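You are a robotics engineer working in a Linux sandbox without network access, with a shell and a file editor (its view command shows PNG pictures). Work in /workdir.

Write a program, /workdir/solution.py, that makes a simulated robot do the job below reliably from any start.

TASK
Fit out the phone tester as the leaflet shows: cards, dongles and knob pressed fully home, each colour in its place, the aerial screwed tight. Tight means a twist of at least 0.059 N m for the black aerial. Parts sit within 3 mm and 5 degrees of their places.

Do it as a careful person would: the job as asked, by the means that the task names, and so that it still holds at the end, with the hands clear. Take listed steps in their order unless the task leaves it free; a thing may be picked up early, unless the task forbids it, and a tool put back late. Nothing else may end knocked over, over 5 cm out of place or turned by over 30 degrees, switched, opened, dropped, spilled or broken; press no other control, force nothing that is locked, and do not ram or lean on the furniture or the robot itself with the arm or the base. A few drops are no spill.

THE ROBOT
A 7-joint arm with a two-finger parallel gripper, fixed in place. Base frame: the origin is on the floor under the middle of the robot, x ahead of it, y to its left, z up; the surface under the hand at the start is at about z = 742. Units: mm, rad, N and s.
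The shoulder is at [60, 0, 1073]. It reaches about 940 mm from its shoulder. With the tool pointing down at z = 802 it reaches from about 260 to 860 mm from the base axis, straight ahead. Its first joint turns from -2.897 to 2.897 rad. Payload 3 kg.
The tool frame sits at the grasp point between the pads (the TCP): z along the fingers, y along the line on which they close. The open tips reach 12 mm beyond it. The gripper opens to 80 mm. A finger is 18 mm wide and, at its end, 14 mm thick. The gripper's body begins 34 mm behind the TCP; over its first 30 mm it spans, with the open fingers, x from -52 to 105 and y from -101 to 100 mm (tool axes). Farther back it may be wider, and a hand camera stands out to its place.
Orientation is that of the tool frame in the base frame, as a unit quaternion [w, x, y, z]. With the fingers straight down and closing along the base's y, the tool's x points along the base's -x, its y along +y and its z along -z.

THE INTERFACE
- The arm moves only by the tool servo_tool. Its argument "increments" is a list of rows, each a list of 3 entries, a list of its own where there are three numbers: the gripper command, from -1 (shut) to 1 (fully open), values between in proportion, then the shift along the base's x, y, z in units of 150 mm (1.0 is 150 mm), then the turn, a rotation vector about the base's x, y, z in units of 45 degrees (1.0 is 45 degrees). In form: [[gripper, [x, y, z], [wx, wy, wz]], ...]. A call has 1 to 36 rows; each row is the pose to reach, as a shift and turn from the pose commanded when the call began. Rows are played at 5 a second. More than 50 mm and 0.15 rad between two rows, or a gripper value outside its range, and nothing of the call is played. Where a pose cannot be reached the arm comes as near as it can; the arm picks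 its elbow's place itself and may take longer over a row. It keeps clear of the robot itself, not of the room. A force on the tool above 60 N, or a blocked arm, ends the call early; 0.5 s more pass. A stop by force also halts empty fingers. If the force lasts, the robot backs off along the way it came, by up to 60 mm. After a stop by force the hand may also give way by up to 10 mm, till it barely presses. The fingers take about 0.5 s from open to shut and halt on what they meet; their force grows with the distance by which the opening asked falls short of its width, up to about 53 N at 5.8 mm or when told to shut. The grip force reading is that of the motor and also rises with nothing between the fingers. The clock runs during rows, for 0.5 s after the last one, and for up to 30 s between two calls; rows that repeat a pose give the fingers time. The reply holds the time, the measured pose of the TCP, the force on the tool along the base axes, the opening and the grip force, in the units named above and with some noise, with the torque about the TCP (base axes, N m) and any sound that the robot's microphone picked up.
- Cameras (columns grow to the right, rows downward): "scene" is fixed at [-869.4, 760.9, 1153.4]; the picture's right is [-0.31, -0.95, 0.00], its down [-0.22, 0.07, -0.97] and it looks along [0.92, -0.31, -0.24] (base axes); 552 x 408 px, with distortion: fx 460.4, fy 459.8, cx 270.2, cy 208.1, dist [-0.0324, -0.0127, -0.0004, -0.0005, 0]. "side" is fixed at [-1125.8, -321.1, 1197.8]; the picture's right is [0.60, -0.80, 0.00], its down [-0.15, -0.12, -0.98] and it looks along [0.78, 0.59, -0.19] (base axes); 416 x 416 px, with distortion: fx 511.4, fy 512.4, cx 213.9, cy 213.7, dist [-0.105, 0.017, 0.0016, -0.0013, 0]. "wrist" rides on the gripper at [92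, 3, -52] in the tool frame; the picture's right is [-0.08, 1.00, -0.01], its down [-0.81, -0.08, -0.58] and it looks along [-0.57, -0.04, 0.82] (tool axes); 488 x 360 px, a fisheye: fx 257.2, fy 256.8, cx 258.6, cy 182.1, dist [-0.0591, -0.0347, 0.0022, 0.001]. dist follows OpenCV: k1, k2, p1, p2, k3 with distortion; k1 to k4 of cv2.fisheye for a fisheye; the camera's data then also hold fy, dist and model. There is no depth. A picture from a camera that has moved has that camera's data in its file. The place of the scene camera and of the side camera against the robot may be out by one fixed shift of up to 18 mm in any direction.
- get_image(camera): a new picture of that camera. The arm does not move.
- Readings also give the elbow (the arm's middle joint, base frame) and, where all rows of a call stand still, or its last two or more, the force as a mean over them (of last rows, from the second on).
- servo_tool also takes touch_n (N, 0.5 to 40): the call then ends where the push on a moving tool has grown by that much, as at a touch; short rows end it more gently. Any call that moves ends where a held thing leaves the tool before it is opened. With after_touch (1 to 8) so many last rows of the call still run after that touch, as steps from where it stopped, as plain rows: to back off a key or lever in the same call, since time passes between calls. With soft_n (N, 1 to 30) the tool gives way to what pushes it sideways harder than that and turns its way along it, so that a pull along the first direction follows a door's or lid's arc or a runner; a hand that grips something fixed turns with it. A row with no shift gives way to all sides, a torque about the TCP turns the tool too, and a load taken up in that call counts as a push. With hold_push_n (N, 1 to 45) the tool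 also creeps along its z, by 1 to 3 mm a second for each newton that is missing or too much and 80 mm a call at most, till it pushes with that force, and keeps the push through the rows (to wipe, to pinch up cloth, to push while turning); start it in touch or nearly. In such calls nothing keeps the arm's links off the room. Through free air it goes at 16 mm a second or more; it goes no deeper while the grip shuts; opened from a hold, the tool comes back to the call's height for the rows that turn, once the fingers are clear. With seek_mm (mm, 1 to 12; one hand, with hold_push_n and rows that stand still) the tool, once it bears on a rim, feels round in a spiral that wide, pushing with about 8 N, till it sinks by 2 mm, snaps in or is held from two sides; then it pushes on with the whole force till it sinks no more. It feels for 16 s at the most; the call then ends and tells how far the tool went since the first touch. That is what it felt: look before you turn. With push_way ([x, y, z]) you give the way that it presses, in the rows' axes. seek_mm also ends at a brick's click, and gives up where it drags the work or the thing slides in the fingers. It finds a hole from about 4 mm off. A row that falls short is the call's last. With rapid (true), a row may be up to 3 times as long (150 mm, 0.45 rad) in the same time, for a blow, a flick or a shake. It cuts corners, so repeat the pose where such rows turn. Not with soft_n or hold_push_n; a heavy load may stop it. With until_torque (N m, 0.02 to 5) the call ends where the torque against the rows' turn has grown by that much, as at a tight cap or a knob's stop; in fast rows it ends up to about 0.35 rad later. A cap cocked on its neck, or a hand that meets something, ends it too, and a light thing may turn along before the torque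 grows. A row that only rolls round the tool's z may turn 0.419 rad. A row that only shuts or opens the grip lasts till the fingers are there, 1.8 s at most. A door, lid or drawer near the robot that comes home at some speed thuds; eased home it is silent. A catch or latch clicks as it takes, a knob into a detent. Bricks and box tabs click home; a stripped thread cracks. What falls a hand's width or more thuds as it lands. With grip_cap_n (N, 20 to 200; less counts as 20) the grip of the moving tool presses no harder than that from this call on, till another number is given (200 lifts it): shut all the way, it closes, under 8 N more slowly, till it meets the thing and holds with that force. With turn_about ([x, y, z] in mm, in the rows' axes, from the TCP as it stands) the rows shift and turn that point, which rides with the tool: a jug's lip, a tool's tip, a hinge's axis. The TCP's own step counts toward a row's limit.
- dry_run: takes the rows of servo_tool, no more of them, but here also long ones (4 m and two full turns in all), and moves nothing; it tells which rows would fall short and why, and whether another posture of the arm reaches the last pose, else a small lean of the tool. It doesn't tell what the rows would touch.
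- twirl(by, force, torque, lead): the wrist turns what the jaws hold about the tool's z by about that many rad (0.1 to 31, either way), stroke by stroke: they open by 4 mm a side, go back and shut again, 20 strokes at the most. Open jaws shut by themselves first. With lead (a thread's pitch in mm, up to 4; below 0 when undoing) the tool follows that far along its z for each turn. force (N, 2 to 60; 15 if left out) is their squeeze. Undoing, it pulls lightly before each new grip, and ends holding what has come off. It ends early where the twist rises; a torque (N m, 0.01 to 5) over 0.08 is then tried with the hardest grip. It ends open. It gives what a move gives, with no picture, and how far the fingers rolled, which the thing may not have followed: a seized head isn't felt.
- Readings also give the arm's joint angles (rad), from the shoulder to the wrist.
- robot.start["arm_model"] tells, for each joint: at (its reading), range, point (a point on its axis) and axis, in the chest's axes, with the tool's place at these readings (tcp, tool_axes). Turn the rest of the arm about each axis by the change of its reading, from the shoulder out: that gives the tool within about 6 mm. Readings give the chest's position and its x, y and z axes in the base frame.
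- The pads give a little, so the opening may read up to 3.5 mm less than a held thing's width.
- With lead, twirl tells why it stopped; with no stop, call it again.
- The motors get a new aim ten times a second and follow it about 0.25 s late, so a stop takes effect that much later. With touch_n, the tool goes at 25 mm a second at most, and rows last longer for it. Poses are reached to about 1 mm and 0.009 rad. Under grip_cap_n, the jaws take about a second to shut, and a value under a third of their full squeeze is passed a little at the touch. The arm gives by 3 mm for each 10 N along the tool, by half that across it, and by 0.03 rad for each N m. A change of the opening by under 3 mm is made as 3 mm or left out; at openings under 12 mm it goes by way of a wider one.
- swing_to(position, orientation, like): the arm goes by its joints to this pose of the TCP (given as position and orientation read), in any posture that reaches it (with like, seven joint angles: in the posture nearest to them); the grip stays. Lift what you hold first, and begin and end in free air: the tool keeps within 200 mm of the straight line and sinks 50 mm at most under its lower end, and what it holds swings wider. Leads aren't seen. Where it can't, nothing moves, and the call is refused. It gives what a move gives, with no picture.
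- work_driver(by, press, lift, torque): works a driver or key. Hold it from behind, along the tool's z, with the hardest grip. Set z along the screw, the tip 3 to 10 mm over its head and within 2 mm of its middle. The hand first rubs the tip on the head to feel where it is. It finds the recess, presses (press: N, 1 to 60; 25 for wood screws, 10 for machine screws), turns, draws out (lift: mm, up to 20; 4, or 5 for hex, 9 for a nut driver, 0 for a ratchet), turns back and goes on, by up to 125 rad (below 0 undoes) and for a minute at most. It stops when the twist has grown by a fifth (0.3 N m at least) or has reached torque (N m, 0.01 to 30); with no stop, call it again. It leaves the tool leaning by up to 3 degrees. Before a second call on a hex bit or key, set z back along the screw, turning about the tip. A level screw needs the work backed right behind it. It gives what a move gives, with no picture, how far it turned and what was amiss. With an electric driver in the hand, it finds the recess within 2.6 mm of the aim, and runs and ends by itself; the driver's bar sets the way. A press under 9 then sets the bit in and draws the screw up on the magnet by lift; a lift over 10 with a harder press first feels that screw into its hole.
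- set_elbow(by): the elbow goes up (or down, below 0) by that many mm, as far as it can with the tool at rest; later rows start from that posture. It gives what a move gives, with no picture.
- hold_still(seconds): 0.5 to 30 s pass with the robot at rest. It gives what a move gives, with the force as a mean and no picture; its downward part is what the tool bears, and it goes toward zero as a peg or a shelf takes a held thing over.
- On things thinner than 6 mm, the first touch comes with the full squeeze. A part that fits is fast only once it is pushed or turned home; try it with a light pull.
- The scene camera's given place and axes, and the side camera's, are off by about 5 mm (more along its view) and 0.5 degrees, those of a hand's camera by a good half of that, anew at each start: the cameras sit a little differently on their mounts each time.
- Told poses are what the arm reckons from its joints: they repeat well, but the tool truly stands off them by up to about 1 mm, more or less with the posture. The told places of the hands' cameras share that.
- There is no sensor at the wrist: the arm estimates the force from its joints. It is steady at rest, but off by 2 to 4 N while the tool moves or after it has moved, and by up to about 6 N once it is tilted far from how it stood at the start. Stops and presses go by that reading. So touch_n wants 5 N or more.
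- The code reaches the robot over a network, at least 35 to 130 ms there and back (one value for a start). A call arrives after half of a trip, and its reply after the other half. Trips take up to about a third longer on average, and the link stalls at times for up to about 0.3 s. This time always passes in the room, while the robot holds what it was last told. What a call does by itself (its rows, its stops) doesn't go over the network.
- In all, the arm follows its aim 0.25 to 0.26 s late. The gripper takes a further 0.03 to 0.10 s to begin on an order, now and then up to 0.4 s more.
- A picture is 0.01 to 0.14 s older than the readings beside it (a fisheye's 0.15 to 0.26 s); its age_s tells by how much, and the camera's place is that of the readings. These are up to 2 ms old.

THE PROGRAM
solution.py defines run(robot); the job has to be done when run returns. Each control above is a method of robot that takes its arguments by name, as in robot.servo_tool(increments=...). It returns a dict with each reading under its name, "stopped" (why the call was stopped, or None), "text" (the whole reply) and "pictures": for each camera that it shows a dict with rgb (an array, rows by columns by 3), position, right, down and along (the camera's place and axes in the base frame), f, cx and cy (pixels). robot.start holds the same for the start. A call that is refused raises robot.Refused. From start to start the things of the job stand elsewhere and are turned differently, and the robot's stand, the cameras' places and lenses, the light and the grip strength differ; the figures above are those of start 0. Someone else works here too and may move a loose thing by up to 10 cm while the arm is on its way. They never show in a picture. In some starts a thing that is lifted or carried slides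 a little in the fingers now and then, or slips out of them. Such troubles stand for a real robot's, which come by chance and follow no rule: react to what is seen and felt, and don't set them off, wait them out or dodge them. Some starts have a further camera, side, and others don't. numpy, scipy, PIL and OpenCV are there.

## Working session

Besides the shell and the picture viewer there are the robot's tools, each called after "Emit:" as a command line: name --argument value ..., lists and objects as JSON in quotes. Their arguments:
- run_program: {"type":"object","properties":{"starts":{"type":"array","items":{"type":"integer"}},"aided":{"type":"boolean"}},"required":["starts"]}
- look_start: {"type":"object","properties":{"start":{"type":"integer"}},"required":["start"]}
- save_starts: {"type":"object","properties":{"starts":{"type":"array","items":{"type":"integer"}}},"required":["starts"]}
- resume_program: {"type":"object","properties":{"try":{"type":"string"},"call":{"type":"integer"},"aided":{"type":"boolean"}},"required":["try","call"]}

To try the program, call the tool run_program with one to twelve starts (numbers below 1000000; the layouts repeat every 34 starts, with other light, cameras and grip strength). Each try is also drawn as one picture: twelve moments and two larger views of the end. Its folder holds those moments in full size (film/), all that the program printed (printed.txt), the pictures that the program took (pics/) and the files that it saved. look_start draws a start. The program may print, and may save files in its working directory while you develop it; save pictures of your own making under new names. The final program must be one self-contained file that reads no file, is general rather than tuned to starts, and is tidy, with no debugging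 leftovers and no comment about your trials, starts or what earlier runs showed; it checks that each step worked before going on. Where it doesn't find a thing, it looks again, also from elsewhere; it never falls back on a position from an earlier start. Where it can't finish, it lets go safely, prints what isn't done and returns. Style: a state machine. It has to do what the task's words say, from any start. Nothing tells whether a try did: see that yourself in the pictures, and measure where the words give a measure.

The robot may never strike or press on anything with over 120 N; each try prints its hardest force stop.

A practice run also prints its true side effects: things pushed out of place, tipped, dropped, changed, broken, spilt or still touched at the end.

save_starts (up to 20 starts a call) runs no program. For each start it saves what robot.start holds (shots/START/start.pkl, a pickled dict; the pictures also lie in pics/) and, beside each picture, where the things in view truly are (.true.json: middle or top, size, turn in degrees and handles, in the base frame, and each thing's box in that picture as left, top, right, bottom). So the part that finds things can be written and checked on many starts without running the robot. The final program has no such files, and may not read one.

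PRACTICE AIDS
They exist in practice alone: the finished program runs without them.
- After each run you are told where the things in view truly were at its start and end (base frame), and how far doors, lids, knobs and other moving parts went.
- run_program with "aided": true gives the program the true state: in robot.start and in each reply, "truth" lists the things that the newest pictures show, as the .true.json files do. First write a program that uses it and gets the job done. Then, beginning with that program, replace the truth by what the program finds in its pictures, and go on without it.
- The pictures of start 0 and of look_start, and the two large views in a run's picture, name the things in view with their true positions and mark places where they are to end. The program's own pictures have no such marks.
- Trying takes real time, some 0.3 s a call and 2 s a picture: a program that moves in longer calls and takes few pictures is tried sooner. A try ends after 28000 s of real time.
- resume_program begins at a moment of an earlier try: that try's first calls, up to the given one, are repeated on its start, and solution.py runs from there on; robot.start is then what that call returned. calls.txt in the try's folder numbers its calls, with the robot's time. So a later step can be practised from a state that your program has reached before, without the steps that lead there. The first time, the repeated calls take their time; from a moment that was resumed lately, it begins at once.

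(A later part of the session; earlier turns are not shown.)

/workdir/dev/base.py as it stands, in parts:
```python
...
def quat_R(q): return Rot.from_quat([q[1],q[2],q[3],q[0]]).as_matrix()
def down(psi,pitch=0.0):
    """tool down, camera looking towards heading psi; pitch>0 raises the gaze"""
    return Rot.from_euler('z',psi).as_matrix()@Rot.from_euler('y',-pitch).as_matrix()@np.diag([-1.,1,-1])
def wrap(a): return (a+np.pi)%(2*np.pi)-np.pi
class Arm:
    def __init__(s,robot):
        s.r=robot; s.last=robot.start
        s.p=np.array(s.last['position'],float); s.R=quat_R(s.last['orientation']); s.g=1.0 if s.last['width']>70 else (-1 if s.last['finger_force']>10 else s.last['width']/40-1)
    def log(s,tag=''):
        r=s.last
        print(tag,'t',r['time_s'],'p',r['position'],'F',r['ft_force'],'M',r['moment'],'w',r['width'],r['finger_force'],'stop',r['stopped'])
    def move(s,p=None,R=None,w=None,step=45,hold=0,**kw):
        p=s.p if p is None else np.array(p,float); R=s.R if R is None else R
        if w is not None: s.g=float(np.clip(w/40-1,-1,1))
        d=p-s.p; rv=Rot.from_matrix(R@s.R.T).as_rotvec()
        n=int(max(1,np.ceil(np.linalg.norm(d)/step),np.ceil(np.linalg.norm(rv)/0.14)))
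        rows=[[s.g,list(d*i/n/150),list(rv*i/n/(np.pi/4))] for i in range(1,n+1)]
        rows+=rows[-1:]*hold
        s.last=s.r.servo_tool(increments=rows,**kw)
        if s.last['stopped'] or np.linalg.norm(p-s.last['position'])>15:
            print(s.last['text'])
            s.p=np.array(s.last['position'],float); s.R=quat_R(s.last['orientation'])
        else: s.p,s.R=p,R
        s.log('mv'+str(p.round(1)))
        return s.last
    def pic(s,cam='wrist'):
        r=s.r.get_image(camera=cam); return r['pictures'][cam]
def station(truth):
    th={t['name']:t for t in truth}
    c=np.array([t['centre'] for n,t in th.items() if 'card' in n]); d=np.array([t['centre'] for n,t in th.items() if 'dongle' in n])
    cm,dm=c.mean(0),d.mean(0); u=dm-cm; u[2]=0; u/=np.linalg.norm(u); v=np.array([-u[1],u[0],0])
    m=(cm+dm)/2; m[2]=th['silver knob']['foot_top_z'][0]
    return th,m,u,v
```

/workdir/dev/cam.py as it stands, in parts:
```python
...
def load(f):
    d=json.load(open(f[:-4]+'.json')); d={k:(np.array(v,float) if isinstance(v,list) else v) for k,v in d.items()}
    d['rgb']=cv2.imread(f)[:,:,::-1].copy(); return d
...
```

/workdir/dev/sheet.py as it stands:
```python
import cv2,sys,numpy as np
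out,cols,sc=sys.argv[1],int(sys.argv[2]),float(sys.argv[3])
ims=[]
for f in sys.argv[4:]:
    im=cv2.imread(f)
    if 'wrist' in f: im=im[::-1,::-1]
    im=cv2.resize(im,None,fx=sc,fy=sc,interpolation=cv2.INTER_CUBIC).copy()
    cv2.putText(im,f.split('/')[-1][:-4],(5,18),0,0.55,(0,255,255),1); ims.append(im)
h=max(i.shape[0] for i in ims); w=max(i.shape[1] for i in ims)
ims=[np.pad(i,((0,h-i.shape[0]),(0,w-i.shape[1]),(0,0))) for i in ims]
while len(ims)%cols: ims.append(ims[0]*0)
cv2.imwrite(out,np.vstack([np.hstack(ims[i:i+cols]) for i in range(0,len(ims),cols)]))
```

View /workdir/v/a.png

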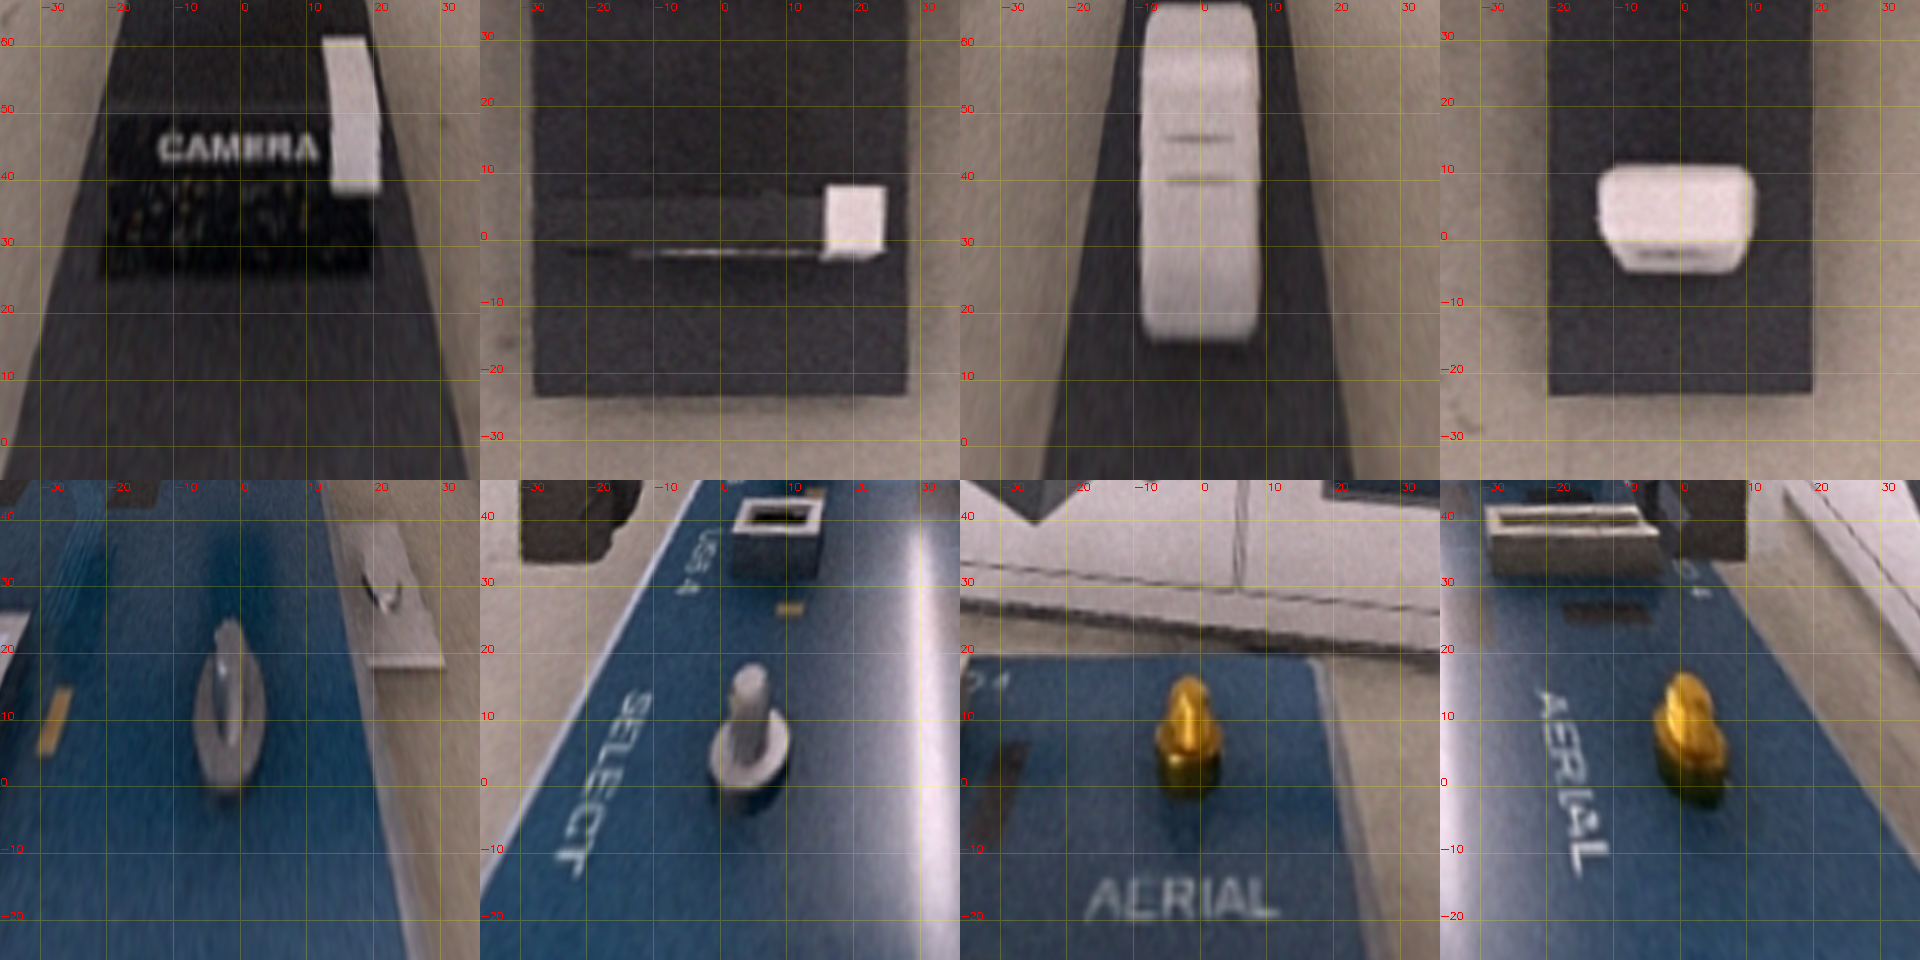

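```bash
cd /workdir
cat > dev/mkexp.py <<'E'
import pickle,sys
q,cal=pickle.load(open(f'/workdir/dev/cal{sys.argv[1]}.pkl','rb'))
head=f'''
Q=np.array({q.tolist()}); S=Q[4]
Z=np.array([0,0,1.]); U=np.array([np.cos(Q[3]),np.sin(Q[3]),0]); V=np.cross(Z,U); PSI=Q[3]+np.pi/2
T=lambda a,b,c,dz=0:Q[:3]+S*(a*U+b*V+c*Z)+dz*Z
P=lambda a,b,c:Q[:3]+(a-5)*U+(b-20)*V+(c-26.2*S)*Z
H=lambda d,p=0:down(PSI+np.radians(d),p)
KEYS=('time_s','position','orientation','ft_force','moment','width','finger_force','joint angles','elbow','chest position','chest axes','text','pictures','truth','stopped','mean force',"joints allow a turn about the tool's z of")
def show(a,tag='',r=None):
    r=r or a.last; B=np.array([U,V,Z])
    print(tag,'t',r['time_s'],(B@(r['position']-Q[:3])).round(1),'cmd',round(a.p[2]-Q[2],1),'F',(B@r.get('mean force',r['ft_force'])).round(1),'M',(B@r['moment']).round(2),'w',r['width'],r['finger_force'],r['stopped'] or '',{{k:v for k,v in r.items() if k not in KEYS}} or '')
'''
b=open('/workdir/dev/base.py').read().replace("            print(s.last['text'])\n","").replace("        s.log('mv'+str(p.round(1)))\n","")
open('/workdir/solution.py','w').write(b+head+sys.stdin.read())
E
python3 dev/mkexp.py 20 <<'E'
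def run(robot):
    a=Arm(robot)
    a.move(P(-185,23,150),H(90),w=24); a.move(P(-185,23,70),hold=2); a.pic(); a.move(P(-185,23,47),step=10,hold=1); show(a,'at')
    a.move(w=0,hold=3); show(a,'grip'); a.pic()
    a.move(P(-185,23,80),step=10); show(a,'lift'); a.move(P(-185,23,130),hold=2); a.pic()
    a.move(T(-76,30,100),H(0)); a.move(T(-76,30,58),hold=2); a.pic(); show(a,'over')
    for z in np.arange(54,28,-2):
        a.move(T(-76,30,z),hold=2); show(a)
        if a.last['ft_force'][2]>44: break
    a.pic(); a.move(a.p*[1,1,0]+Z*a.last['position'][2],hold=2); show(a,'relax')
    a.move(w=18,hold=3); a.pic(); a.move(a.p+60*Z); 
    a.move(P(185,-23,150),H(90),w=24); a.move(P(185,-23,80),hold=2); a.pic(); a.move(P(185,-23,49),step=10,hold=1); show(a,'at')
    a.move(w=0,hold=3); show(a,'grip'); a.pic()
    a.move(P(185,-23,80),step=10); show(a,'lift'); a.move(P(185,-23,140),hold=2); a.pic()
    a.move(T(32,-34,110),H(0)); a.move(T(32,-34,58),hold=2); a.pic(); show(a,'over')
    for z in np.arange(54,28,-2):
        a.move(T(32,-34,z),hold=2); show(a)
        if a.last['ft_force'][2]>44: break
    a.pic(); a.move(a.p*[1,1,0]+Z*a.last['position'][2],hold=2); show(a,'relax')
    a.move(w=20,hold=3); a.pic(); a.move(a.p+60*Z,hold=2); a.pic()
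E
```

```text
(no output)
```

Emit:
run_program --starts '[20]' --aided true

```text
start 20: the program ran to its end; ended at 67 s after 61 calls; force stops 0; side effects: none; picture: runs/007_start20/film.png
truly, at the start (base frame, mm): green test card middle [83.0, 593.0, 767.0], turned 91.0 degrees; red test card middle [84.0, 548.0, 767.0], turned -89.0 degrees; black test card middle [84.0, 501.0, 767.0], turned -89.0 degrees; blue test card middle [82.0, 640.0, 767.0], turned -89.0 degrees; yellow dongle middle [453.0, 601.0, 770.0], turned 91.0 degrees; orange dongle middle [452.0, 647.0, 770.0], turned 91.0 degrees; white dongle middle [454.0, 508.0, 770.0], turned 91.0 degrees; purple dongle middle [453.0, 554.0, 770.0], turned 91.0 degrees; black aerial middle [310.0, 455.0, 782.0], turned 1.0 degrees; silver knob middle [338.0, 400.0, 746.0], turned -155.0 degrees
truly, at the end (base frame, mm): green test card middle [83.0, 593.0, 767.0], turned 91.0 degrees; red test card middle [84.0, 548.0, 767.0], turned -89.0 degrees; black test card middle [84.0, 501.0, 767.0], turned -89.0 degrees; blue test card middle [82.0, 640.0, 767.0], turned -89.0 degrees; yellow dongle middle [453.0, 601.0, 770.0], turned 91.0 degrees; orange dongle middle [452.0, 647.0, 770.0], turned 91.0 degrees; white dongle middle [454.0, 508.0, 770.0], turned 91.0 degrees; purple dongle middle [306.0, 561.0, 790.0], turned 1.0 degrees; black aerial middle [310.0, 455.0, 782.0], turned 1.0 degrees; silver knob middle [338.0, 400.0, 746.0], turned -155.0 degrees; tester leaflet middle [316.0, 803.0, 879.0], turned -8.0 degrees; duster middle [623.0, 581.0, 759.0], its own corners [[656.0, 593.0, 739.0], [594.0, 664.0, 740.0], [647.0, 652.0, 759.0], [652.0, 480.0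, 739.0]], 19% lying open
-0.22  0.16] w 0.0 23.0  
 t 21.2 [-77.2  29.8  44.9] cmd 44.3 F [-0.  -0.7 -0.3] M [ 0.1  -0.05  0.06] w 0.0 23.1  
 t 22.3 [-77.   29.8  42.9] cmd 42.3 F [ 0.4 -0.8  0.1] M [ 0.17 -0.04  0.09] w 0.0 23.4  
 t 23.5 [-77.3  29.9  40.9] cmd 40.3 F [ 0.7 -0.6 -0.8] M [ 0.06 -0.    0.18] w 0.0 23.0  
 t 24.6 [-77.1  30.1  39. ] cmd 38.3 F [ 0.3 -0.2 -0.8] M [ 0.06 -0.1   0.2 ] w 0.0 23.3  
 t 25.8 [-77.2  29.8  37.1] cmd 36.3 F [ 1.3  0.2 -0.4] M [-0.01  0.06  0.17] w 0.0 22.3  
 t 26.9 [-77.2  30.2  35.1] cmd 34.2 F [ 2.2 -0.   1.3] M [-0.08  0.21  0.15] w 0.0 22.4  
 t 28.1 [-76.9  29.8  33. ] cmd 32.2 F [ 1.3 -0.6  0.9] M [0.03 0.08 0.14] w 0.0 22.7  
 t 29.2 [-77.3  30.1  31.1] cmd 30.2 F [ 2.1 -0.3  0.2] M [0.06 0.1  0.13] w 0.0 22.7  
relax t 30.4 [-77.3  30.1  31.1] cmd 31.1 F [ 2.2 -0.1 -0.1] M [0.07 0.1  0.13] w 0.0 22.3  
at t 39.0 [179.1 -43.2  23.1] cmd 22.6 F [-0.4 -0.5 -1.8] M [-0.01 -0.09  0.33] w 24.0 0.1  
grip t 40.6 [179.1 -43.2  23.1] cmd 22.6 F [-0.2 -0.7 -2.1] M [ 0.05 -0.13  0.27] w 9.0 33.2  
lift t 42.0 [179.4 -43.3  54.7] cmd 53.6 F [ 1.1  0.9 -0.2] M [-0.11  0.    0.1 ] w 9.0 32.9  
over t 47.7 [ 31.9 -34.2  58.4] cmd 58.4 F [ 0.5 -0.2 -0.4] M [ 0.1  -0.11  0.16] w 9.0 33.3  
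 t 48.9 [ 32.2 -34.5  55. ] cmd 54.4 F [ 1.2 -0.8 -0.2] M [ 0.05  0.04 -0.02] w 9.0 33.5  
 t 50.0 [ 32.1 -34.4  52.8] cmd 52.4 F [ 1.5 -0.8  0. ] M [0.06 0.14 0.05] w 9.0 32.7  
 t 51.2 [ 32.1 -34.3  51.5] cmd 50.4 F [ 1.2 -0.3  1.8] M [0.   0.15 0.06] w 9.0 33.1  
 t 52.4 [ 32.2 -34.3  50.9] cmd 48.4 F [ 0.5 -0.9  4. ] M [0.07 0.09 0.09] w 9.0 33.5  
 t 53.5 [ 32.1 -34.   49.7] cmd 46.3 F [ 0.  -1.3  6. ] M [0.01 0.06 0.07] w 9.0 32.7  
 t 54.6 [ 32.3 -33.9  48.7] cmd 44.3 F [-0.4 -2.1  8.9] M [-0.09  0.1   0.04] w 9.0 33.2  
 t 55.8 [ 32.4 -34.   47.7] cmd 42.3 F [-0.9 -3.  12. ] M [-0.14  0.09  0.09] w 9.0 32.7  
 t 56.9 [ 32.4 -34.1  47.7] cmd 40.3 F [-0.6 -2.  15.5] M [-0.09  0.06  0.06] w 9.0 32.3  
 t 58.1 [ 32.4 -33.8  45.2] cmd 38.3 F [-1.4 -4.8 16.8] M [0.08 0.04 0.11] w 9.0 33.2  
 t 59.2 [ 32.3 -33.9  43.2] cmd 36.3 F [-0.2 -2.1 13.7] M [ 0.02 -0.08  0.1 ] w 9.0 33.1  {'heard': 'snap'}
 t 60.4 [ 32.3 -33.8  43.1] cmd 34.2 F [-1.  -3.3 18. ] M [-0.07 -0.08  0.09] w 9.0 32.8  
 t 61.5 [ 32.3 -33.7  43.1] cmd 32.2 F [-1.9 -4.7 22.5] M [-0.11  0.05  0.07] w 9.0 33.3  
 t 62.7 [ 32.3 -33.7  43.1] cmd 30.2 F [-3.1 -6.3 27. ] M [-0.07 -0.04  0.1 ] w 9.0 32.9  
relax t 63.9 [ 32.1 -33.7  43.1] cmd 43.1 F [ 2.8  2.8 -2.1] M [ 0.19 -0.15  0.09] w 9.0 33.3
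```

```bash
cd /workdir/runs/007_start20; head -6 printed.txt; cd pics; F=($(ls *_wrist.png)); python3 /workdir/dev/sheet.py /workdir/v/a.png 3 1.3 ${F[1]} ${F[2]} ${F[3]} ${F[8]} ${F[9]} ${F[10]}
```

```text
at t 4.3 [-240.4  -51.1  164.8] cmd 164.8 F [ 0.3  0.1 -0.3] M [0.03 0.01 0.08] w 24.4 0.0  {'out of reach, approached as far as the arm can': "row 3 (row 3: the arm would meet the robot's body; short by 10.0 mm and 0.0 rad)"}
grip t 5.9 [-240.4  -51.1  164.8] cmd 164.8 F [ 0.2  0.1 -0.4] M [ 0.04 -0.    0.08] w 0.0 23.0  
lift t 7.4 [-232.4  -41.7  146.6] cmd 146.6 F [ 0.6  0.1 -0.4] M [0.07 0.01 0.09] w 0.0 22.7  {'out of reach, approached as far as the arm can': "row 3 (row 3: the arm would meet the robot's body; short by 7.0 mm and 0.0 rad)"}
over t 14.2 [-77.2  29.9  58.6] cmd 58.4 F [ 0.2 -0.1 -1.9] M [ 0.02 -0.15  0.02] w 0.0 22.8  
 t 15.4 [-77.   29.9  54.7] cmd 54.4 F [-0.6 -0.5 -1.2] M [ 0.2  -0.28  0.08] w 0.0 22.9  
 t 16.6 [-77.2  30.1  52.6] cmd 52.4 F [-1.1 -1.3 -0.6] M [ 0.2  -0.23  0.08] w 0.0 22.7  
```

View /workdir/v/a.png

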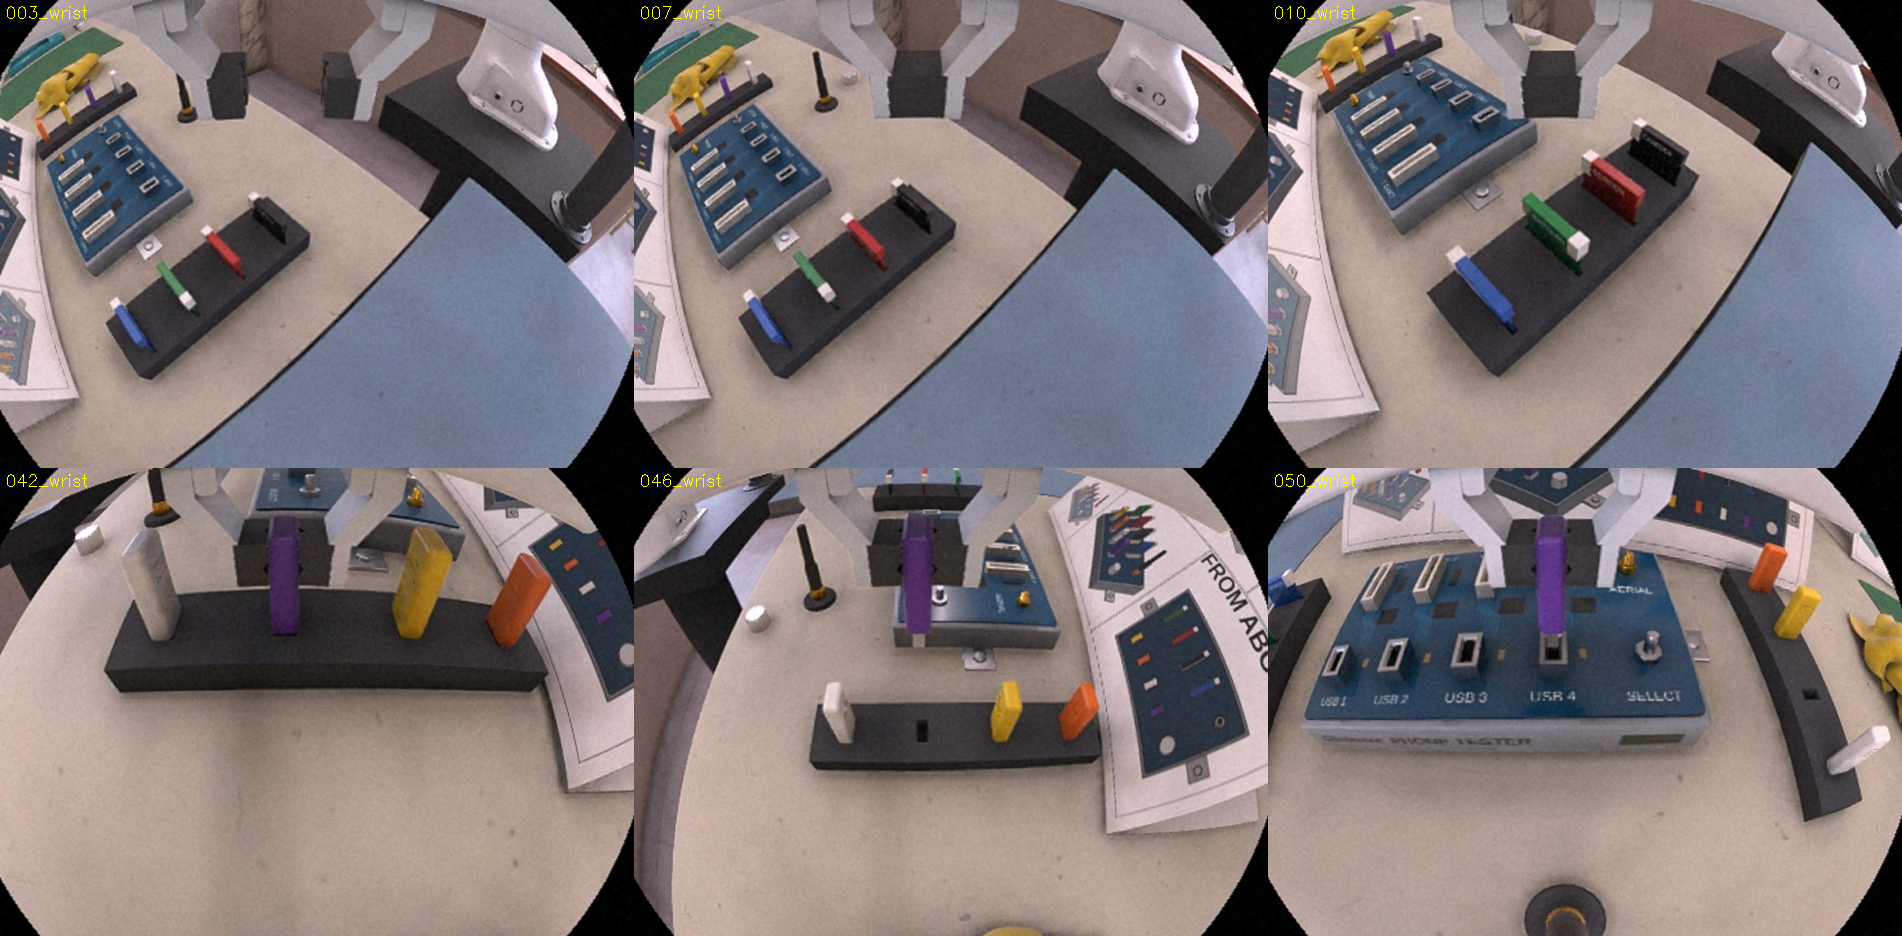

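```bash
cd /workdir
python3 - <<'E'
s=open('/workdir/dev/base.py').read()
i=s.index('class Arm'); j=s.index('def station')
s=s[:i]+'''class Arm:
    def __init__(s,robot):
        s.r=robot; s.last=robot.start
        s.g=1.0 if s.last['width']>70 else (-1 if s.last['finger_force']>10 else s.last['width']/40-1)
    @property
    def p(s): return np.array(s.last['position'],float)
    @property
    def R(s): return quat_R(s.last['orientation'])
    @property
    def psi(s):
        y=s.R[:,1]; g=np.arctan2(s.p[1],s.p[0]-60)-s.last['joint angles'][6]
        return g+wrap(np.arctan2(-y[0],y[1])-g)
    def move(s,p=None,H=None,w=None,step=45,hold=0,**kw):
        d=np.zeros(3) if p is None else np.array(p,float)-s.p
        if w is not None: s.g=float(np.clip(w/40-1,-1,1))
        dpsi=0 if H is None else H[0]-s.psi
        tilt=np.zeros(3) if H is None else Rot.from_matrix(down(s.psi,H[1])@s.R.T).as_rotvec()
        n=int(max(1,np.ceil(np.linalg.norm(d)/step),np.ceil(np.hypot(dpsi,np.linalg.norm(tilt))/0.14)))
        rows=[[s.g,list(d*i/n/150),list((Rot.from_euler('z',dpsi*i/n)*Rot.from_rotvec(tilt*i/n)).as_rotvec()/(np.pi/4))] for i in range(1,n+1)]
        rows+=rows[-1:]*hold
        s.last=s.r.servo_tool(increments=rows,**kw)
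        return s.last
    def by(s,d,**kw): return s.move(s.p+d,**kw)
    def fine(s,p,H):
        s.move(p,H,hold=1); s.move(p,H,hold=1)
    def pic(s,cam='wrist'):
        r=s.r.get_image(camera=cam); return r['pictures'][cam]
'''+s[j:]
open('/workdir/dev/base.py','w').write(s)
s=open('/workdir/dev/mkexp.py').read().replace("H=lambda d,p=0:down(PSI+np.radians(d),p)","H=lambda d,p=0:(PSI+np.radians(d),p)").replace("'cmd',round(a.p[2]-Q[2],1),","'tilt',np.degrees(B@a.R[:,2])[:2].round(1),")
open('/workdir/dev/mkexp.py','w').write(s)
E
python3 dev/mkexp.py 20 <<'E'
def push(a,n=20,lim=45):
    for i in range(n):
        a.by(-2*Z,hold=1); show(a)
        if a.last['ft_force'][2]>lim: break
    a.pic(); a.by(Z*a.last['ft_force'][2]/2.2,hold=2); show(a,'relax')
def tr(a,n): print([(t['centre'],t['yaw'],t['tilt'],t['foot_top_z']) for t in a.r.get_image(camera='wrist')['truth'] if n in t['name']])
def run(robot):
    a=Arm(robot)
    a.move(P(-185,23,150),H(90),w=24); a.fine(P(-185,23,70),H(90)); a.pic(); a.move(P(-185,23,47),step=10,hold=1); show(a,'at')
    a.move(w=0,hold=3); show(a,'grip'); a.pic()
    a.move(P(-185,23,80),step=10); show(a,'lift'); a.move(P(-185,23,130),hold=2); a.pic()
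    a.move(T(-76,30,100),H(0)); a.fine(T(-76,30,56),H(0)); a.pic(); show(a,'over')
    push(a); a.move(w=18,hold=3); a.by(60*Z); tr(a,'green')
    k=np.array([338,400,738.])
    a.move(k+130*Z,H(0),w=44); a.fine(k+50*Z,H(0)); a.pic(); a.move(k+19*Z,step=10,hold=1); show(a,'at'); a.pic('scene'); a.pic('side')
    a.move(w=0,hold=3); show(a,'grip'); a.pic(); a.by(110*Z)
    a.move(T(74,-30,110)); a.fine(T(74,-30,40),H(0)); a.pic(); show(a,'over')
    push(a); a.move(w=32,hold=3); a.by(80*Z); tr(a,'knob')
    k=np.array([310,455,738.])
    a.move(k+130*Z,H(0),w=30); a.fine(k+105*Z,H(0)); a.pic(); a.move(k+70*Z,step=10,hold=1); show(a,'at')
    a.move(w=0,hold=3); show(a,'grip'); a.pic(); a.by(20*Z,step=5); show(a,'lift'); a.by(60*Z,hold=1); a.pic()
    a.move(T(74,34,125)); a.fine(T(74,34,85),H(0)); a.pic(); show(a,'over')
    push(a,lim=8); tr(a,'aerial')
E
```

```text
(no output)
```

Emit:
run_program --starts '[20]' --aided true

```text
start 20: the program ran to its end; ended at 96 s after 101 calls; force stops 0; side effects: pt aerial is still touched; picture: runs/008_start20/film.png
truly, at the start (base frame, mm): green test card middle [83.0, 593.0, 767.0], turned 91.0 degrees; red test card middle [84.0, 548.0, 767.0], turned -89.0 degrees; black test card middle [84.0, 501.0, 767.0], turned -89.0 degrees; blue test card middle [82.0, 640.0, 767.0], turned -89.0 degrees; yellow dongle middle [453.0, 601.0, 770.0], turned 91.0 degrees; orange dongle middle [452.0, 647.0, 770.0], turned 91.0 degrees; white dongle middle [454.0, 508.0, 770.0], turned 91.0 degrees; purple dongle middle [453.0, 554.0, 770.0], turned 91.0 degrees; black aerial middle [310.0, 455.0, 782.0], turned 1.0 degrees; silver knob middle [338.0, 400.0, 746.0], turned -155.0 degrees
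truly, at the end (base frame, mm): green test card middle [196.0, 623.0, 790.0], turned 1.0 degrees; red test card middle [84.0, 548.0, 767.0], turned -89.0 degrees; black test card middle [84.0, 501.0, 767.0], turned -89.0 degrees; blue test card middle [82.0, 640.0, 767.0], turned -89.0 degrees; yellow dongle middle [453.0, 601.0, 770.0], turned 91.0 degrees; orange dongle middle [452.0, 647.0, 770.0], turned 91.0 degrees; white dongle middle [454.0, 508.0, 770.0], turned 91.0 degrees; purple dongle middle [453.0, 554.0, 770.0], turned 91.0 degrees; black aerial middle [347.0, 629.0, 817.0], turned 2.0 degrees; silver knob middle [348.0, 565.0, 777.0], turned -156.0 degrees; tester leaflet middle [316.0, 803.0, 879.0], turned -8.0 degrees; duster middle [623.0, 581.0, 759.0], its own corners [[656.0, 593.0, 739.0], [594.0, 664.0, 740.0], [647.0, 652.0, 759.0], [652.0, 480.0, 739.0]], 19% lying open
 33.2  
 t 61.7 [ 74.5 -29.9  24.1] tilt [-0.2  0.3] F [-1.7 -0.4  1.2] M [ 0.06 -0.17  0.17] w 20.9 32.9  
 t 62.6 [ 74.5 -29.8  24. ] tilt [-0.2  0.3] F [-2.3 -2.3  5.8] M [ 0.04 -0.17  0.17] w 20.9 33.3  
 t 63.6 [ 74.5 -29.8  24. ] tilt [-0.1  0.2] F [-3.1 -4.2 10.2] M [ 0.01 -0.14  0.16] w 20.9 33.1  
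 t 64.5 [ 74.4 -29.7  23.9] tilt [-0.1  0.4] F [-4.  -6.1 14.4] M [ 0.02 -0.14  0.17] w 20.9 32.7  
 t 65.5 [ 74.4 -29.7  23.9] tilt [-0.1  0.1] F [-5.  -9.1 19.1] M [ 0.04 -0.11  0.11] w 20.9 32.6  
 t 66.4 [ 74.4 -29.7  23.9] tilt [-0.1  0.1] F [ -5.6 -10.7  23.1] M [ 0.02 -0.09  0.11] w 20.9 33.3  
 t 67.4 [ 74.5 -29.3  23.2] tilt [-0.1  0.2] F [ -6.1 -11.3  26.2] M [ 0.02 -0.1   0.1 ] w 20.9 32.7  
 t 68.3 [ 74.5 -28.7  21.9] tilt [0.  0.3] F [-6.4 -8.5 26.4] M [ 0.04 -0.09  0.14] w 20.7 33.1  
 t 69.3 [ 74.5 -28.6  21.7] tilt [0.  0.3] F [ -7.5 -10.5  30.9] M [ 0.04 -0.08  0.14] w 20.5 33.1  
 t 70.2 [ 74.5 -28.6  21.5] tilt [0.  0.3] F [ -8.5 -12.2  35.1] M [-0.   -0.09  0.14] w 20.5 33.3  
 t 71.2 [ 74.2 -28.8  20.4] tilt [0.  0.3] F [ -8.  -13.8  38.2] M [0.03 0.13 0.12] w 20.5 33.2  {'heard': 'snap'}
 t 72.1 [ 74.2 -28.8  20.4] tilt [0.  0.3] F [ -9.  -14.7  42.3] M [0.   0.2  0.13] w 20.5 33.2  
relax t 73.3 [ 74.3 -29.   20.4] tilt [-0.1  0.1] F [-1.6  1.2  2.6] M [ 0.23 -0.03  0.15] w 20.5 33.0  
[([348.0, 565.0, 777.0], -156.0, 0, [769.0, 785.0])]
at t 82.0 [  34.3 -139.4   43.8] tilt [-0.1  0.2] F [-0.3 -1.3  0.8] M [0.12 0.02 0.12] w 29.5 0.1  
grip t 83.6 [  34.3 -139.4   43.8] tilt [-0.1  0.2] F [-0.1 -1.3  0.9] M [0.11 0.04 0.11] w 8.4 33.4  
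lift t 85.0 [  34.1 -140.1   63.6] tilt [-0.1  0.1] F [-0.1 -1.2  0.1] M [ 0.21 -0.04 -0.01] w 8.4 32.8  
over t 89.4 [74.6 33.9 84.8] tilt [0.  0.2] F [ 1.1 -0.1 -0.4] M [-0.03  0.08  0.11] w 8.4 33.1  
 t 90.4 [74.5 34.3 83.5] tilt [0.  0.2] F [1.7 0.1 0.1] M [-0.1   0.17  0.2 ] w 8.4 33.1  
 t 91.4 [74.4 34.1 81.6] tilt [0.  0.2] F [1.2 0.1 0.3] M [-0.07  0.04  0.17] w 8.4 33.0  
 t 92.3 [74.4 34.2 79.5] tilt [0.  0.2] F [ 1.5 -0.3 -0.1] M [-0.01 -0.06  0.18] w 8.4 32.9  
 t 93.2 [74.6 34.  77.8] tilt [0.  0.2] F [ 1.4 -0.9  1.1] M [ 0.08 -0.07  0.24] w 8.4 33.3  
 t 94.2 [74.6 34.1 77.8] tilt [0.  0.2] F [ 0.7 -1.8  4.7] M [-0.   -0.07  0.24] w 8.4 33.0  
 t 95.2 [74.7 34.2 77.8] tilt [0.  0.2] F [ 0.4 -3.   8.2] M [-0.04 -0.05  0.25] w 8.4 33.2  
relax t 96.3 [74.7 34.2 77.8] tilt [0.  0.2] F [ 1.2 -1.4  2.9] M [ 0.05 -0.07  0.25] w 8.4 33.5  
[([347.0, 629.0, 817.0], 2.0, 0, [777.0, 856.0])]
```

```bash
cd /workdir/runs/008_start20; head -36 printed.txt | cut -c1-150; cd pics; ls; F=($(ls *_wrist.png)); python3 /workdir/dev/sheet.py /workdir/v/a.png 3 1.3 ${F[2]} ${F[3]} ${F[4]} ${F[8]} ${F[9]} ${F[13]}
```

```text
at t 8.7 [-190.3    3.2   20.6] tilt [0.1 0.2] F [-0.5 -0.4  2.9] M [-0.04 -0.03  0.06] w 24.4 0.0  
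grip t 10.2 [-190.3    3.2   20.5] tilt [0.1 0.2] F [-0.5 -0.3  2.6] M [-0.04 -0.05  0.08] w 7.0 33.3  
lift t 11.6 [-189.8    2.6   53.2] tilt [0.1 0.2] F [-0.7  0.4 -1.6] M [ 0.07 -0.29  0.09] w 7.0 33.3  
over t 17.9 [-76.8  30.1  56.6] tilt [ 0.2 -0. ] F [0.8 0.6 0.1] M [-0.06 -0.05  0.06] w 7.0 33.2  
 t 18.9 [-76.6  30.   54. ] tilt [ 0.2 -0. ] F [ 1.2 -0.   0.3] M [-0.03  0.   -0.03] w 7.0 33.3  
 t 19.8 [-76.5  30.   52.2] tilt [ 0.2 -0. ] F [ 1.3 -0.8 -0.2] M [ 0.07 -0.02  0.16] w 7.0 32.9  
 t 20.8 [-76.5  30.2  50.4] tilt [ 0.2 -0. ] F [ 1.9 -0.2  1.3] M [ 0.1  -0.07  0.1 ] w 7.0 32.5  
 t 21.7 [-76.7  30.2  48.8] tilt [0.1 0.1] F [ 1.5 -0.3  3.1] M [ 0.18 -0.06  0.06] w 7.0 32.9  
 t 22.6 [-76.5  30.2  46.7] tilt [ 0.2 -0. ] F [ 2.2 -0.3  2.8] M [0.15 0.04 0.14] w 7.0 32.8  
 t 23.6 [-76.7  30.1  44.9] tilt [ 0.2 -0. ] F [ 2.2 -0.5  3.2] M [0.14 0.12 0.14] w 7.0 33.1  {'heard': 'snap'}
 t 24.6 [-76.7  30.1  43.6] tilt [ 0.2 -0. ] F [ 1.7 -0.1  4.8] M [-0.04  0.16  0.22] w 7.0 33.2  
 t 25.5 [-76.7  30.1  43.6] tilt [ 0.2 -0. ] F [ 2.  -3.2  8.9] M [0.07 0.14 0.21] w 7.0 33.1  
 t 26.4 [-76.7  30.1  43.6] tilt [ 0.2 -0. ] F [ 1.6 -5.9 13.8] M [0.07 0.15 0.2 ] w 7.0 32.7  
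 t 27.4 [-76.6  30.2  43.6] tilt [0.1 0.1] F [ 1.  -7.  17.6] M [0.11 0.17 0.22] w 7.0 33.5  
 t 28.4 [-76.5  30.2  43.5] tilt [0.2 0.2] F [ 0.3 -5.4 19. ] M [0.03 0.19 0.22] w 7.0 32.6  
 t 29.3 [-76.4  30.2  43.5] tilt [0.2 0.2] F [  1.1 -11.2  26. ] M [0.06 0.2  0.21] w 7.0 33.4  
 t 30.2 [-76.3  30.2  43.5] tilt [0.2 0.2] F [  0.2 -13.   29.7] M [0.13 0.2  0.21] w 7.0 33.7  
 t 31.2 [-76.   30.4  43.4] tilt [0.2 0.4] F [ -0.3 -14.1  34.2] M [0.12 0.21 0.23] w 7.0 32.8  
 t 32.2 [-76.   30.5  43.3] tilt [0.3 0.5] F [  0.5 -16.4  38.1] M [0.06 0.19 0.22] w 7.0 33.1  
 t 33.1 [-76.5  32.7  37. ] tilt [0.3 0.6] F [-0.4 -5.9 27.4] M [0.01 0.12 0.19] w 7.0 32.9  
 t 34.1 [-76.   32.5  36.9] tilt [0.3 0.6] F [-0.2 -7.9 31.9] M [-0.34  0.17  0.17] w 7.0 32.9  
 t 35.0 [-75.8  32.5  36.9] tilt [0.3 0.8] F [ 0.7 -8.5 35.9] M [-0.22  0.11  0.17] w 7.0 32.4  
 t 36.0 [-75.6  32.5  36.8] tilt [0.4 0.9] F [ 0.2 -8.9 38.4] M [-0.01  0.15  0.19] w 7.0 33.0  
 t 36.9 [-74.9  32.6  36.7] tilt [0.5 1. ] F [ 0.9 -9.9 42.2] M [-0.18  0.17  0.19] w 7.0 32.2  
relax t 38.1 [-75.3  32.   36.7] tilt [0.3 0.5] F [3.1 4.9 3.6] M [0.   0.06 0.19] w 7.0 32.8  
[([196.0, 623.0, 790.0], 1.0, 0, [765.0, 815.0])]
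at t 46.7 [  62.1 -195.2   -7.5] tilt [-0.2  0. ] F [0.2 1.9 0. ] M [-0.17 -0.08  0.16] w 44.0 0.1  
grip t 48.3 [  62.2 -195.3   -7.6] tilt [ 0.1 -0.2] F [0.2 1.7 0.2] M [-0.11 -0.06  0.1 ] w 20.9 33.1  
over t 53.0 [ 74.6 -29.8  40.9] tilt [-0.3  0.3] F [ 0.   0.6 -1.5] M [-0.04  0.01  0.14] w 20.9 33.2  
 t 53.9 [ 74.7 -29.9  38.7] tilt [-0.3  0.3] F [-0.3  0.3 -0.7] M [ 0.05 -0.07  0.15] w 20.9 32.7  
 t 54.9 [ 74.9 -29.7  36.6] tilt [-0.3  0.3] F [-1.   0.  -0.5] M [-0.05 -0.18  0.08] w 20.9 33.2  
 t 56.0 [ 74.9 -29.7  34.7] tilt [-0.3  0.3] F [-0.5 -0.8 -1.3] M [ 0.17 -0.12  0.21] w 20.9 32.8  
 t 56.9 [ 74.7 -29.7  32.6] tilt [-0.3  0.3] F [ 0.1 -0.5 -1. ] M [ 0.03 -0.2   0.26] w 20.9 33.0  
 t 57.9 [ 74.7 -29.9  30.5] tilt [-0.3  0.3] F [-0.9 -0.9 -1.6] M [ 0.05 -0.2   0.2 ] w 20.9 32.7  
 t 58.8 [ 74.3 -29.7  28.6] tilt [-0.3  0.3] F [-0.3 -0.8 -1.2] M [ 0.06 -0.    0.1 ] w 20.9 32.8  
 t 59.8 [ 74.7 -29.8  27. ] tilt [-0.3  0.3] F [-0.2 -1.3 -0.7] M [ 0.14 -0.05  0.12] w 20.9 32.7  
000_scene.json
000_scene.png
000_side.json
000_side.png
000_wrist.json
000_wrist.png
005_wrist.json
005_wrist.png
009_wrist.json
009_wrist.png
012_wrist.json
012_wrist.png
017_wrist.json
017_wrist.png
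041_wrist.json
041_wrist.png
046_wrist.json
046_wrist.png
050_wrist.json
050_wrist.png
053_scene.json
053_scene.png
054_side.json
054_side.png
056_wrist.json
056_wrist.png
062_wrist.json
062_wrist.png
086_wrist.json
086_wrist.png
091_wrist.json
091_wrist.png
096_wrist.json
096_wrist.png
099_wrist.json
099_wrist.png
103_wrist.json
103_wrist.png
107_wrist.json
107_wrist.png
115_wrist.json
115_wrist.png
117_wrist.json
117_wrist.png
```

View /workdir/v/a.png

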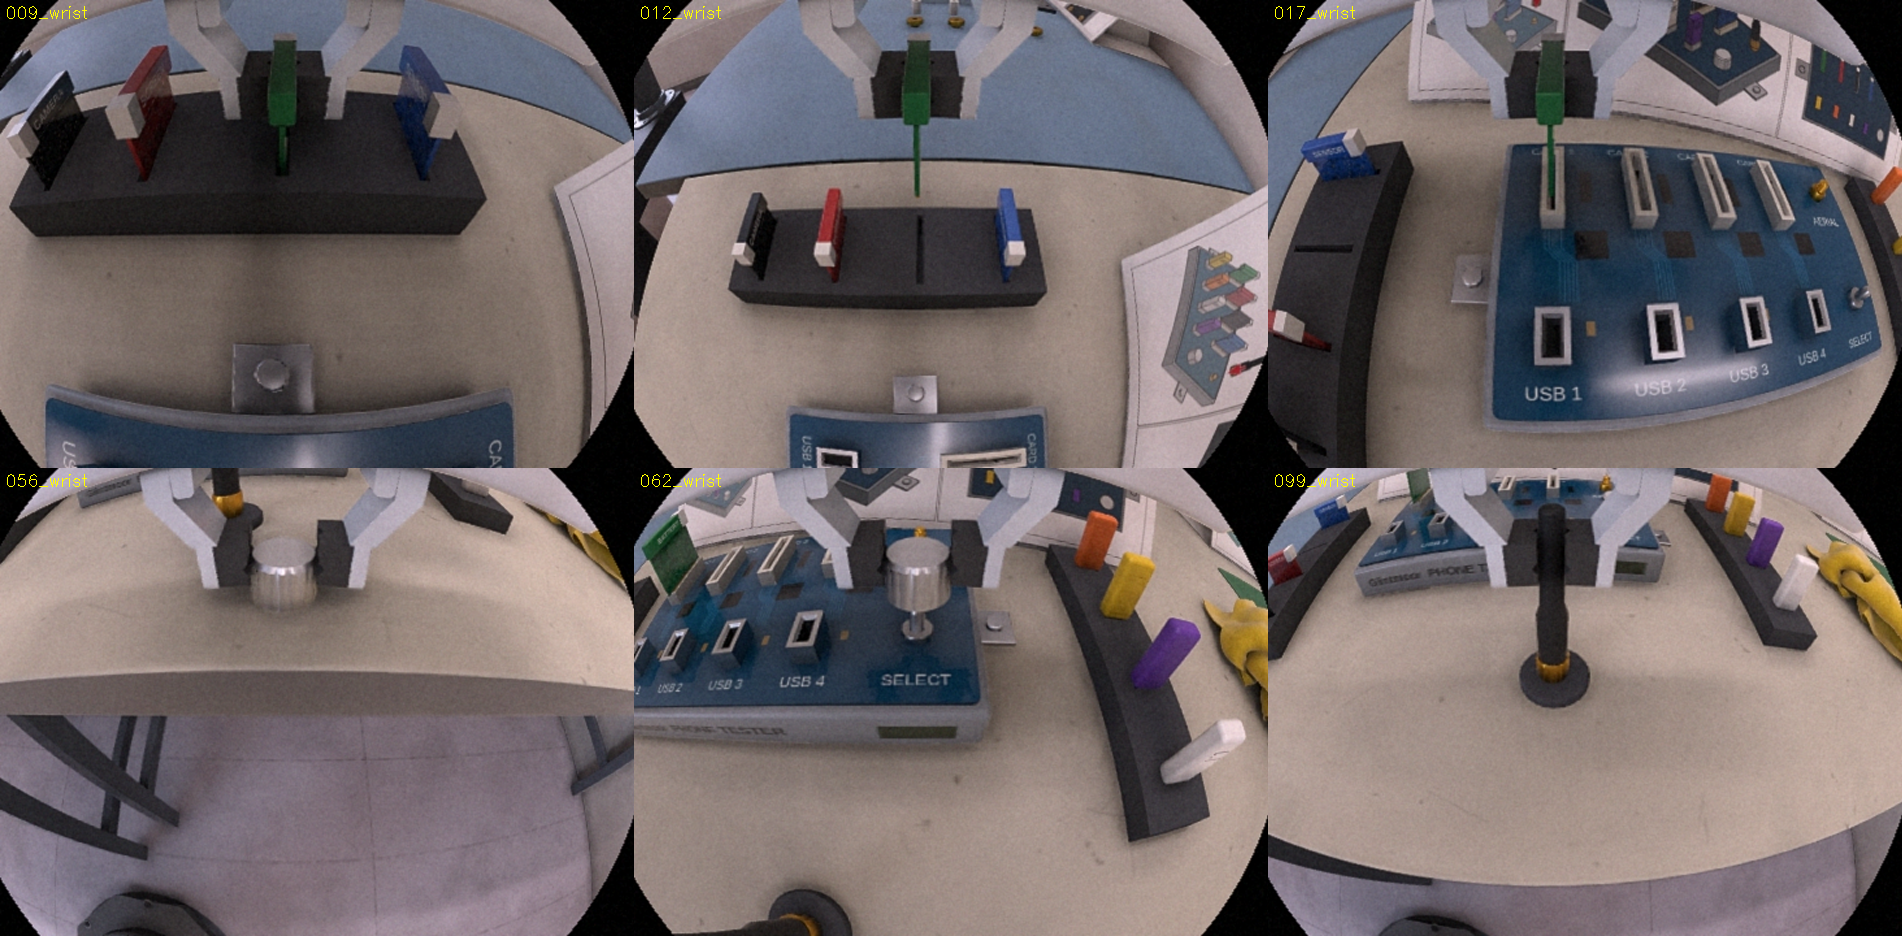

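```bash
cd /workdir
python3 dev/mkexp.py 20 <<'E'
def tr(a,n): print([t for t in a.r.get_image(camera='wrist')['truth'] if n in t['name']])
def run(robot):
    a=Arm(robot)
    for i in range(3):
        a.last=robot.twirl(by=25,force=15,torque=0.075,lead=0.7); show(a,'tw'); tr(a,'aerial')
E
```

```text
(no output)
```

Emit:
resume_program --try "runs/008_start20" --call 101 --aided true

```text
start 20: the program ran to its end; ended at 120 s after 6 calls; force stops 0; side effects: none; picture: runs/009_start20/film.png
truly, at the start (base frame, mm): green test card middle [83.0, 593.0, 767.0], turned 91.0 degrees; red test card middle [84.0, 548.0, 767.0], turned -89.0 degrees; black test card middle [84.0, 501.0, 767.0], turned -89.0 degrees; blue test card middle [82.0, 640.0, 767.0], turned -89.0 degrees; yellow dongle middle [453.0, 601.0, 770.0], turned 91.0 degrees; orange dongle middle [452.0, 647.0, 770.0], turned 91.0 degrees; white dongle middle [454.0, 508.0, 770.0], turned 91.0 degrees; purple dongle middle [453.0, 554.0, 770.0], turned 91.0 degrees; black aerial middle [310.0, 455.0, 782.0], turned 1.0 degrees; silver knob middle [338.0, 400.0, 746.0], turned -155.0 degrees
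truly, at the end (base frame, mm): green test card middle [196.0, 623.0, 790.0], turned 1.0 degrees; red test card middle [84.0, 548.0, 767.0], turned -89.0 degrees; black test card middle [84.0, 501.0, 767.0], turned -89.0 degrees; blue test card middle [82.0, 640.0, 767.0], turned -89.0 degrees; yellow dongle middle [453.0, 601.0, 770.0], turned 91.0 degrees; orange dongle middle [452.0, 647.0, 770.0], turned 91.0 degrees; white dongle middle [454.0, 508.0, 770.0], turned 91.0 degrees; purple dongle middle [453.0, 554.0, 770.0], turned 91.0 degrees; black aerial middle [422.0, 616.0, 744.0], turned -173.0 degrees; silver knob middle [348.0, 565.0, 777.0], turned -156.0 degrees; tester leaflet middle [316.0, 803.0, 879.0], turned -8.0 degrees; duster middle [623.0, 581.0, 759.0], its own corners [[656.0, 593.0, 739.0], [594.0, 664.0, 740.0], [647.0, 652.0, 759.0], [652.0, 480.0, 739.0]], 19% lying open
tw t 115.5 [74.6 33.5 74.9] tilt [ 0.2 -0.4] F [1.1 0.4 0.5] M [ 0.09 -0.    0.14] w 0.0 15.9 the grip shut on nothing {'fingers rolled': 2.618, 'strokes': 2}
[{'name': 'black aerial', 'centre': [422.0, 616.0, 744.0], 'size': [14.0, 14.0, 78.0], 'yaw': -173.0, 'tilt': 91, 'foot_top_z': [734.0, 754.0]}]
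tw t 117.6 [74.6 33.4 74.9] tilt [ 0.2 -0.4] F [1.1 0.4 0.4] M [ 0.06 -0.    0.14] w 0.0 16.6 the jaws are shut, and hold nothing {'fingers rolled': 0.0, 'strokes': 0}
[{'name': 'black aerial', 'centre': [422.0, 616.0, 744.0], 'size': [14.0, 14.0, 78.0], 'yaw': -173.0, 'tilt': 91, 'foot_top_z': [734.0, 754.0]}]
tw t 119.9 [74.6 33.5 74.9] tilt [ 0.2 -0.4] F [1.1 0.5 0.5] M [ 0.06 -0.01  0.13] w 0.0 16.4 the jaws are shut, and hold nothing {'fingers rolled': 0.0, 'strokes': 0}
[{'name': 'black aerial', 'centre': [422.0, 616.0, 744.0], 'size': [14.0, 14.0, 78.0], 'yaw': -173.0, 'tilt': 91, 'foot_top_z': [734.0, 754.0]}]
```

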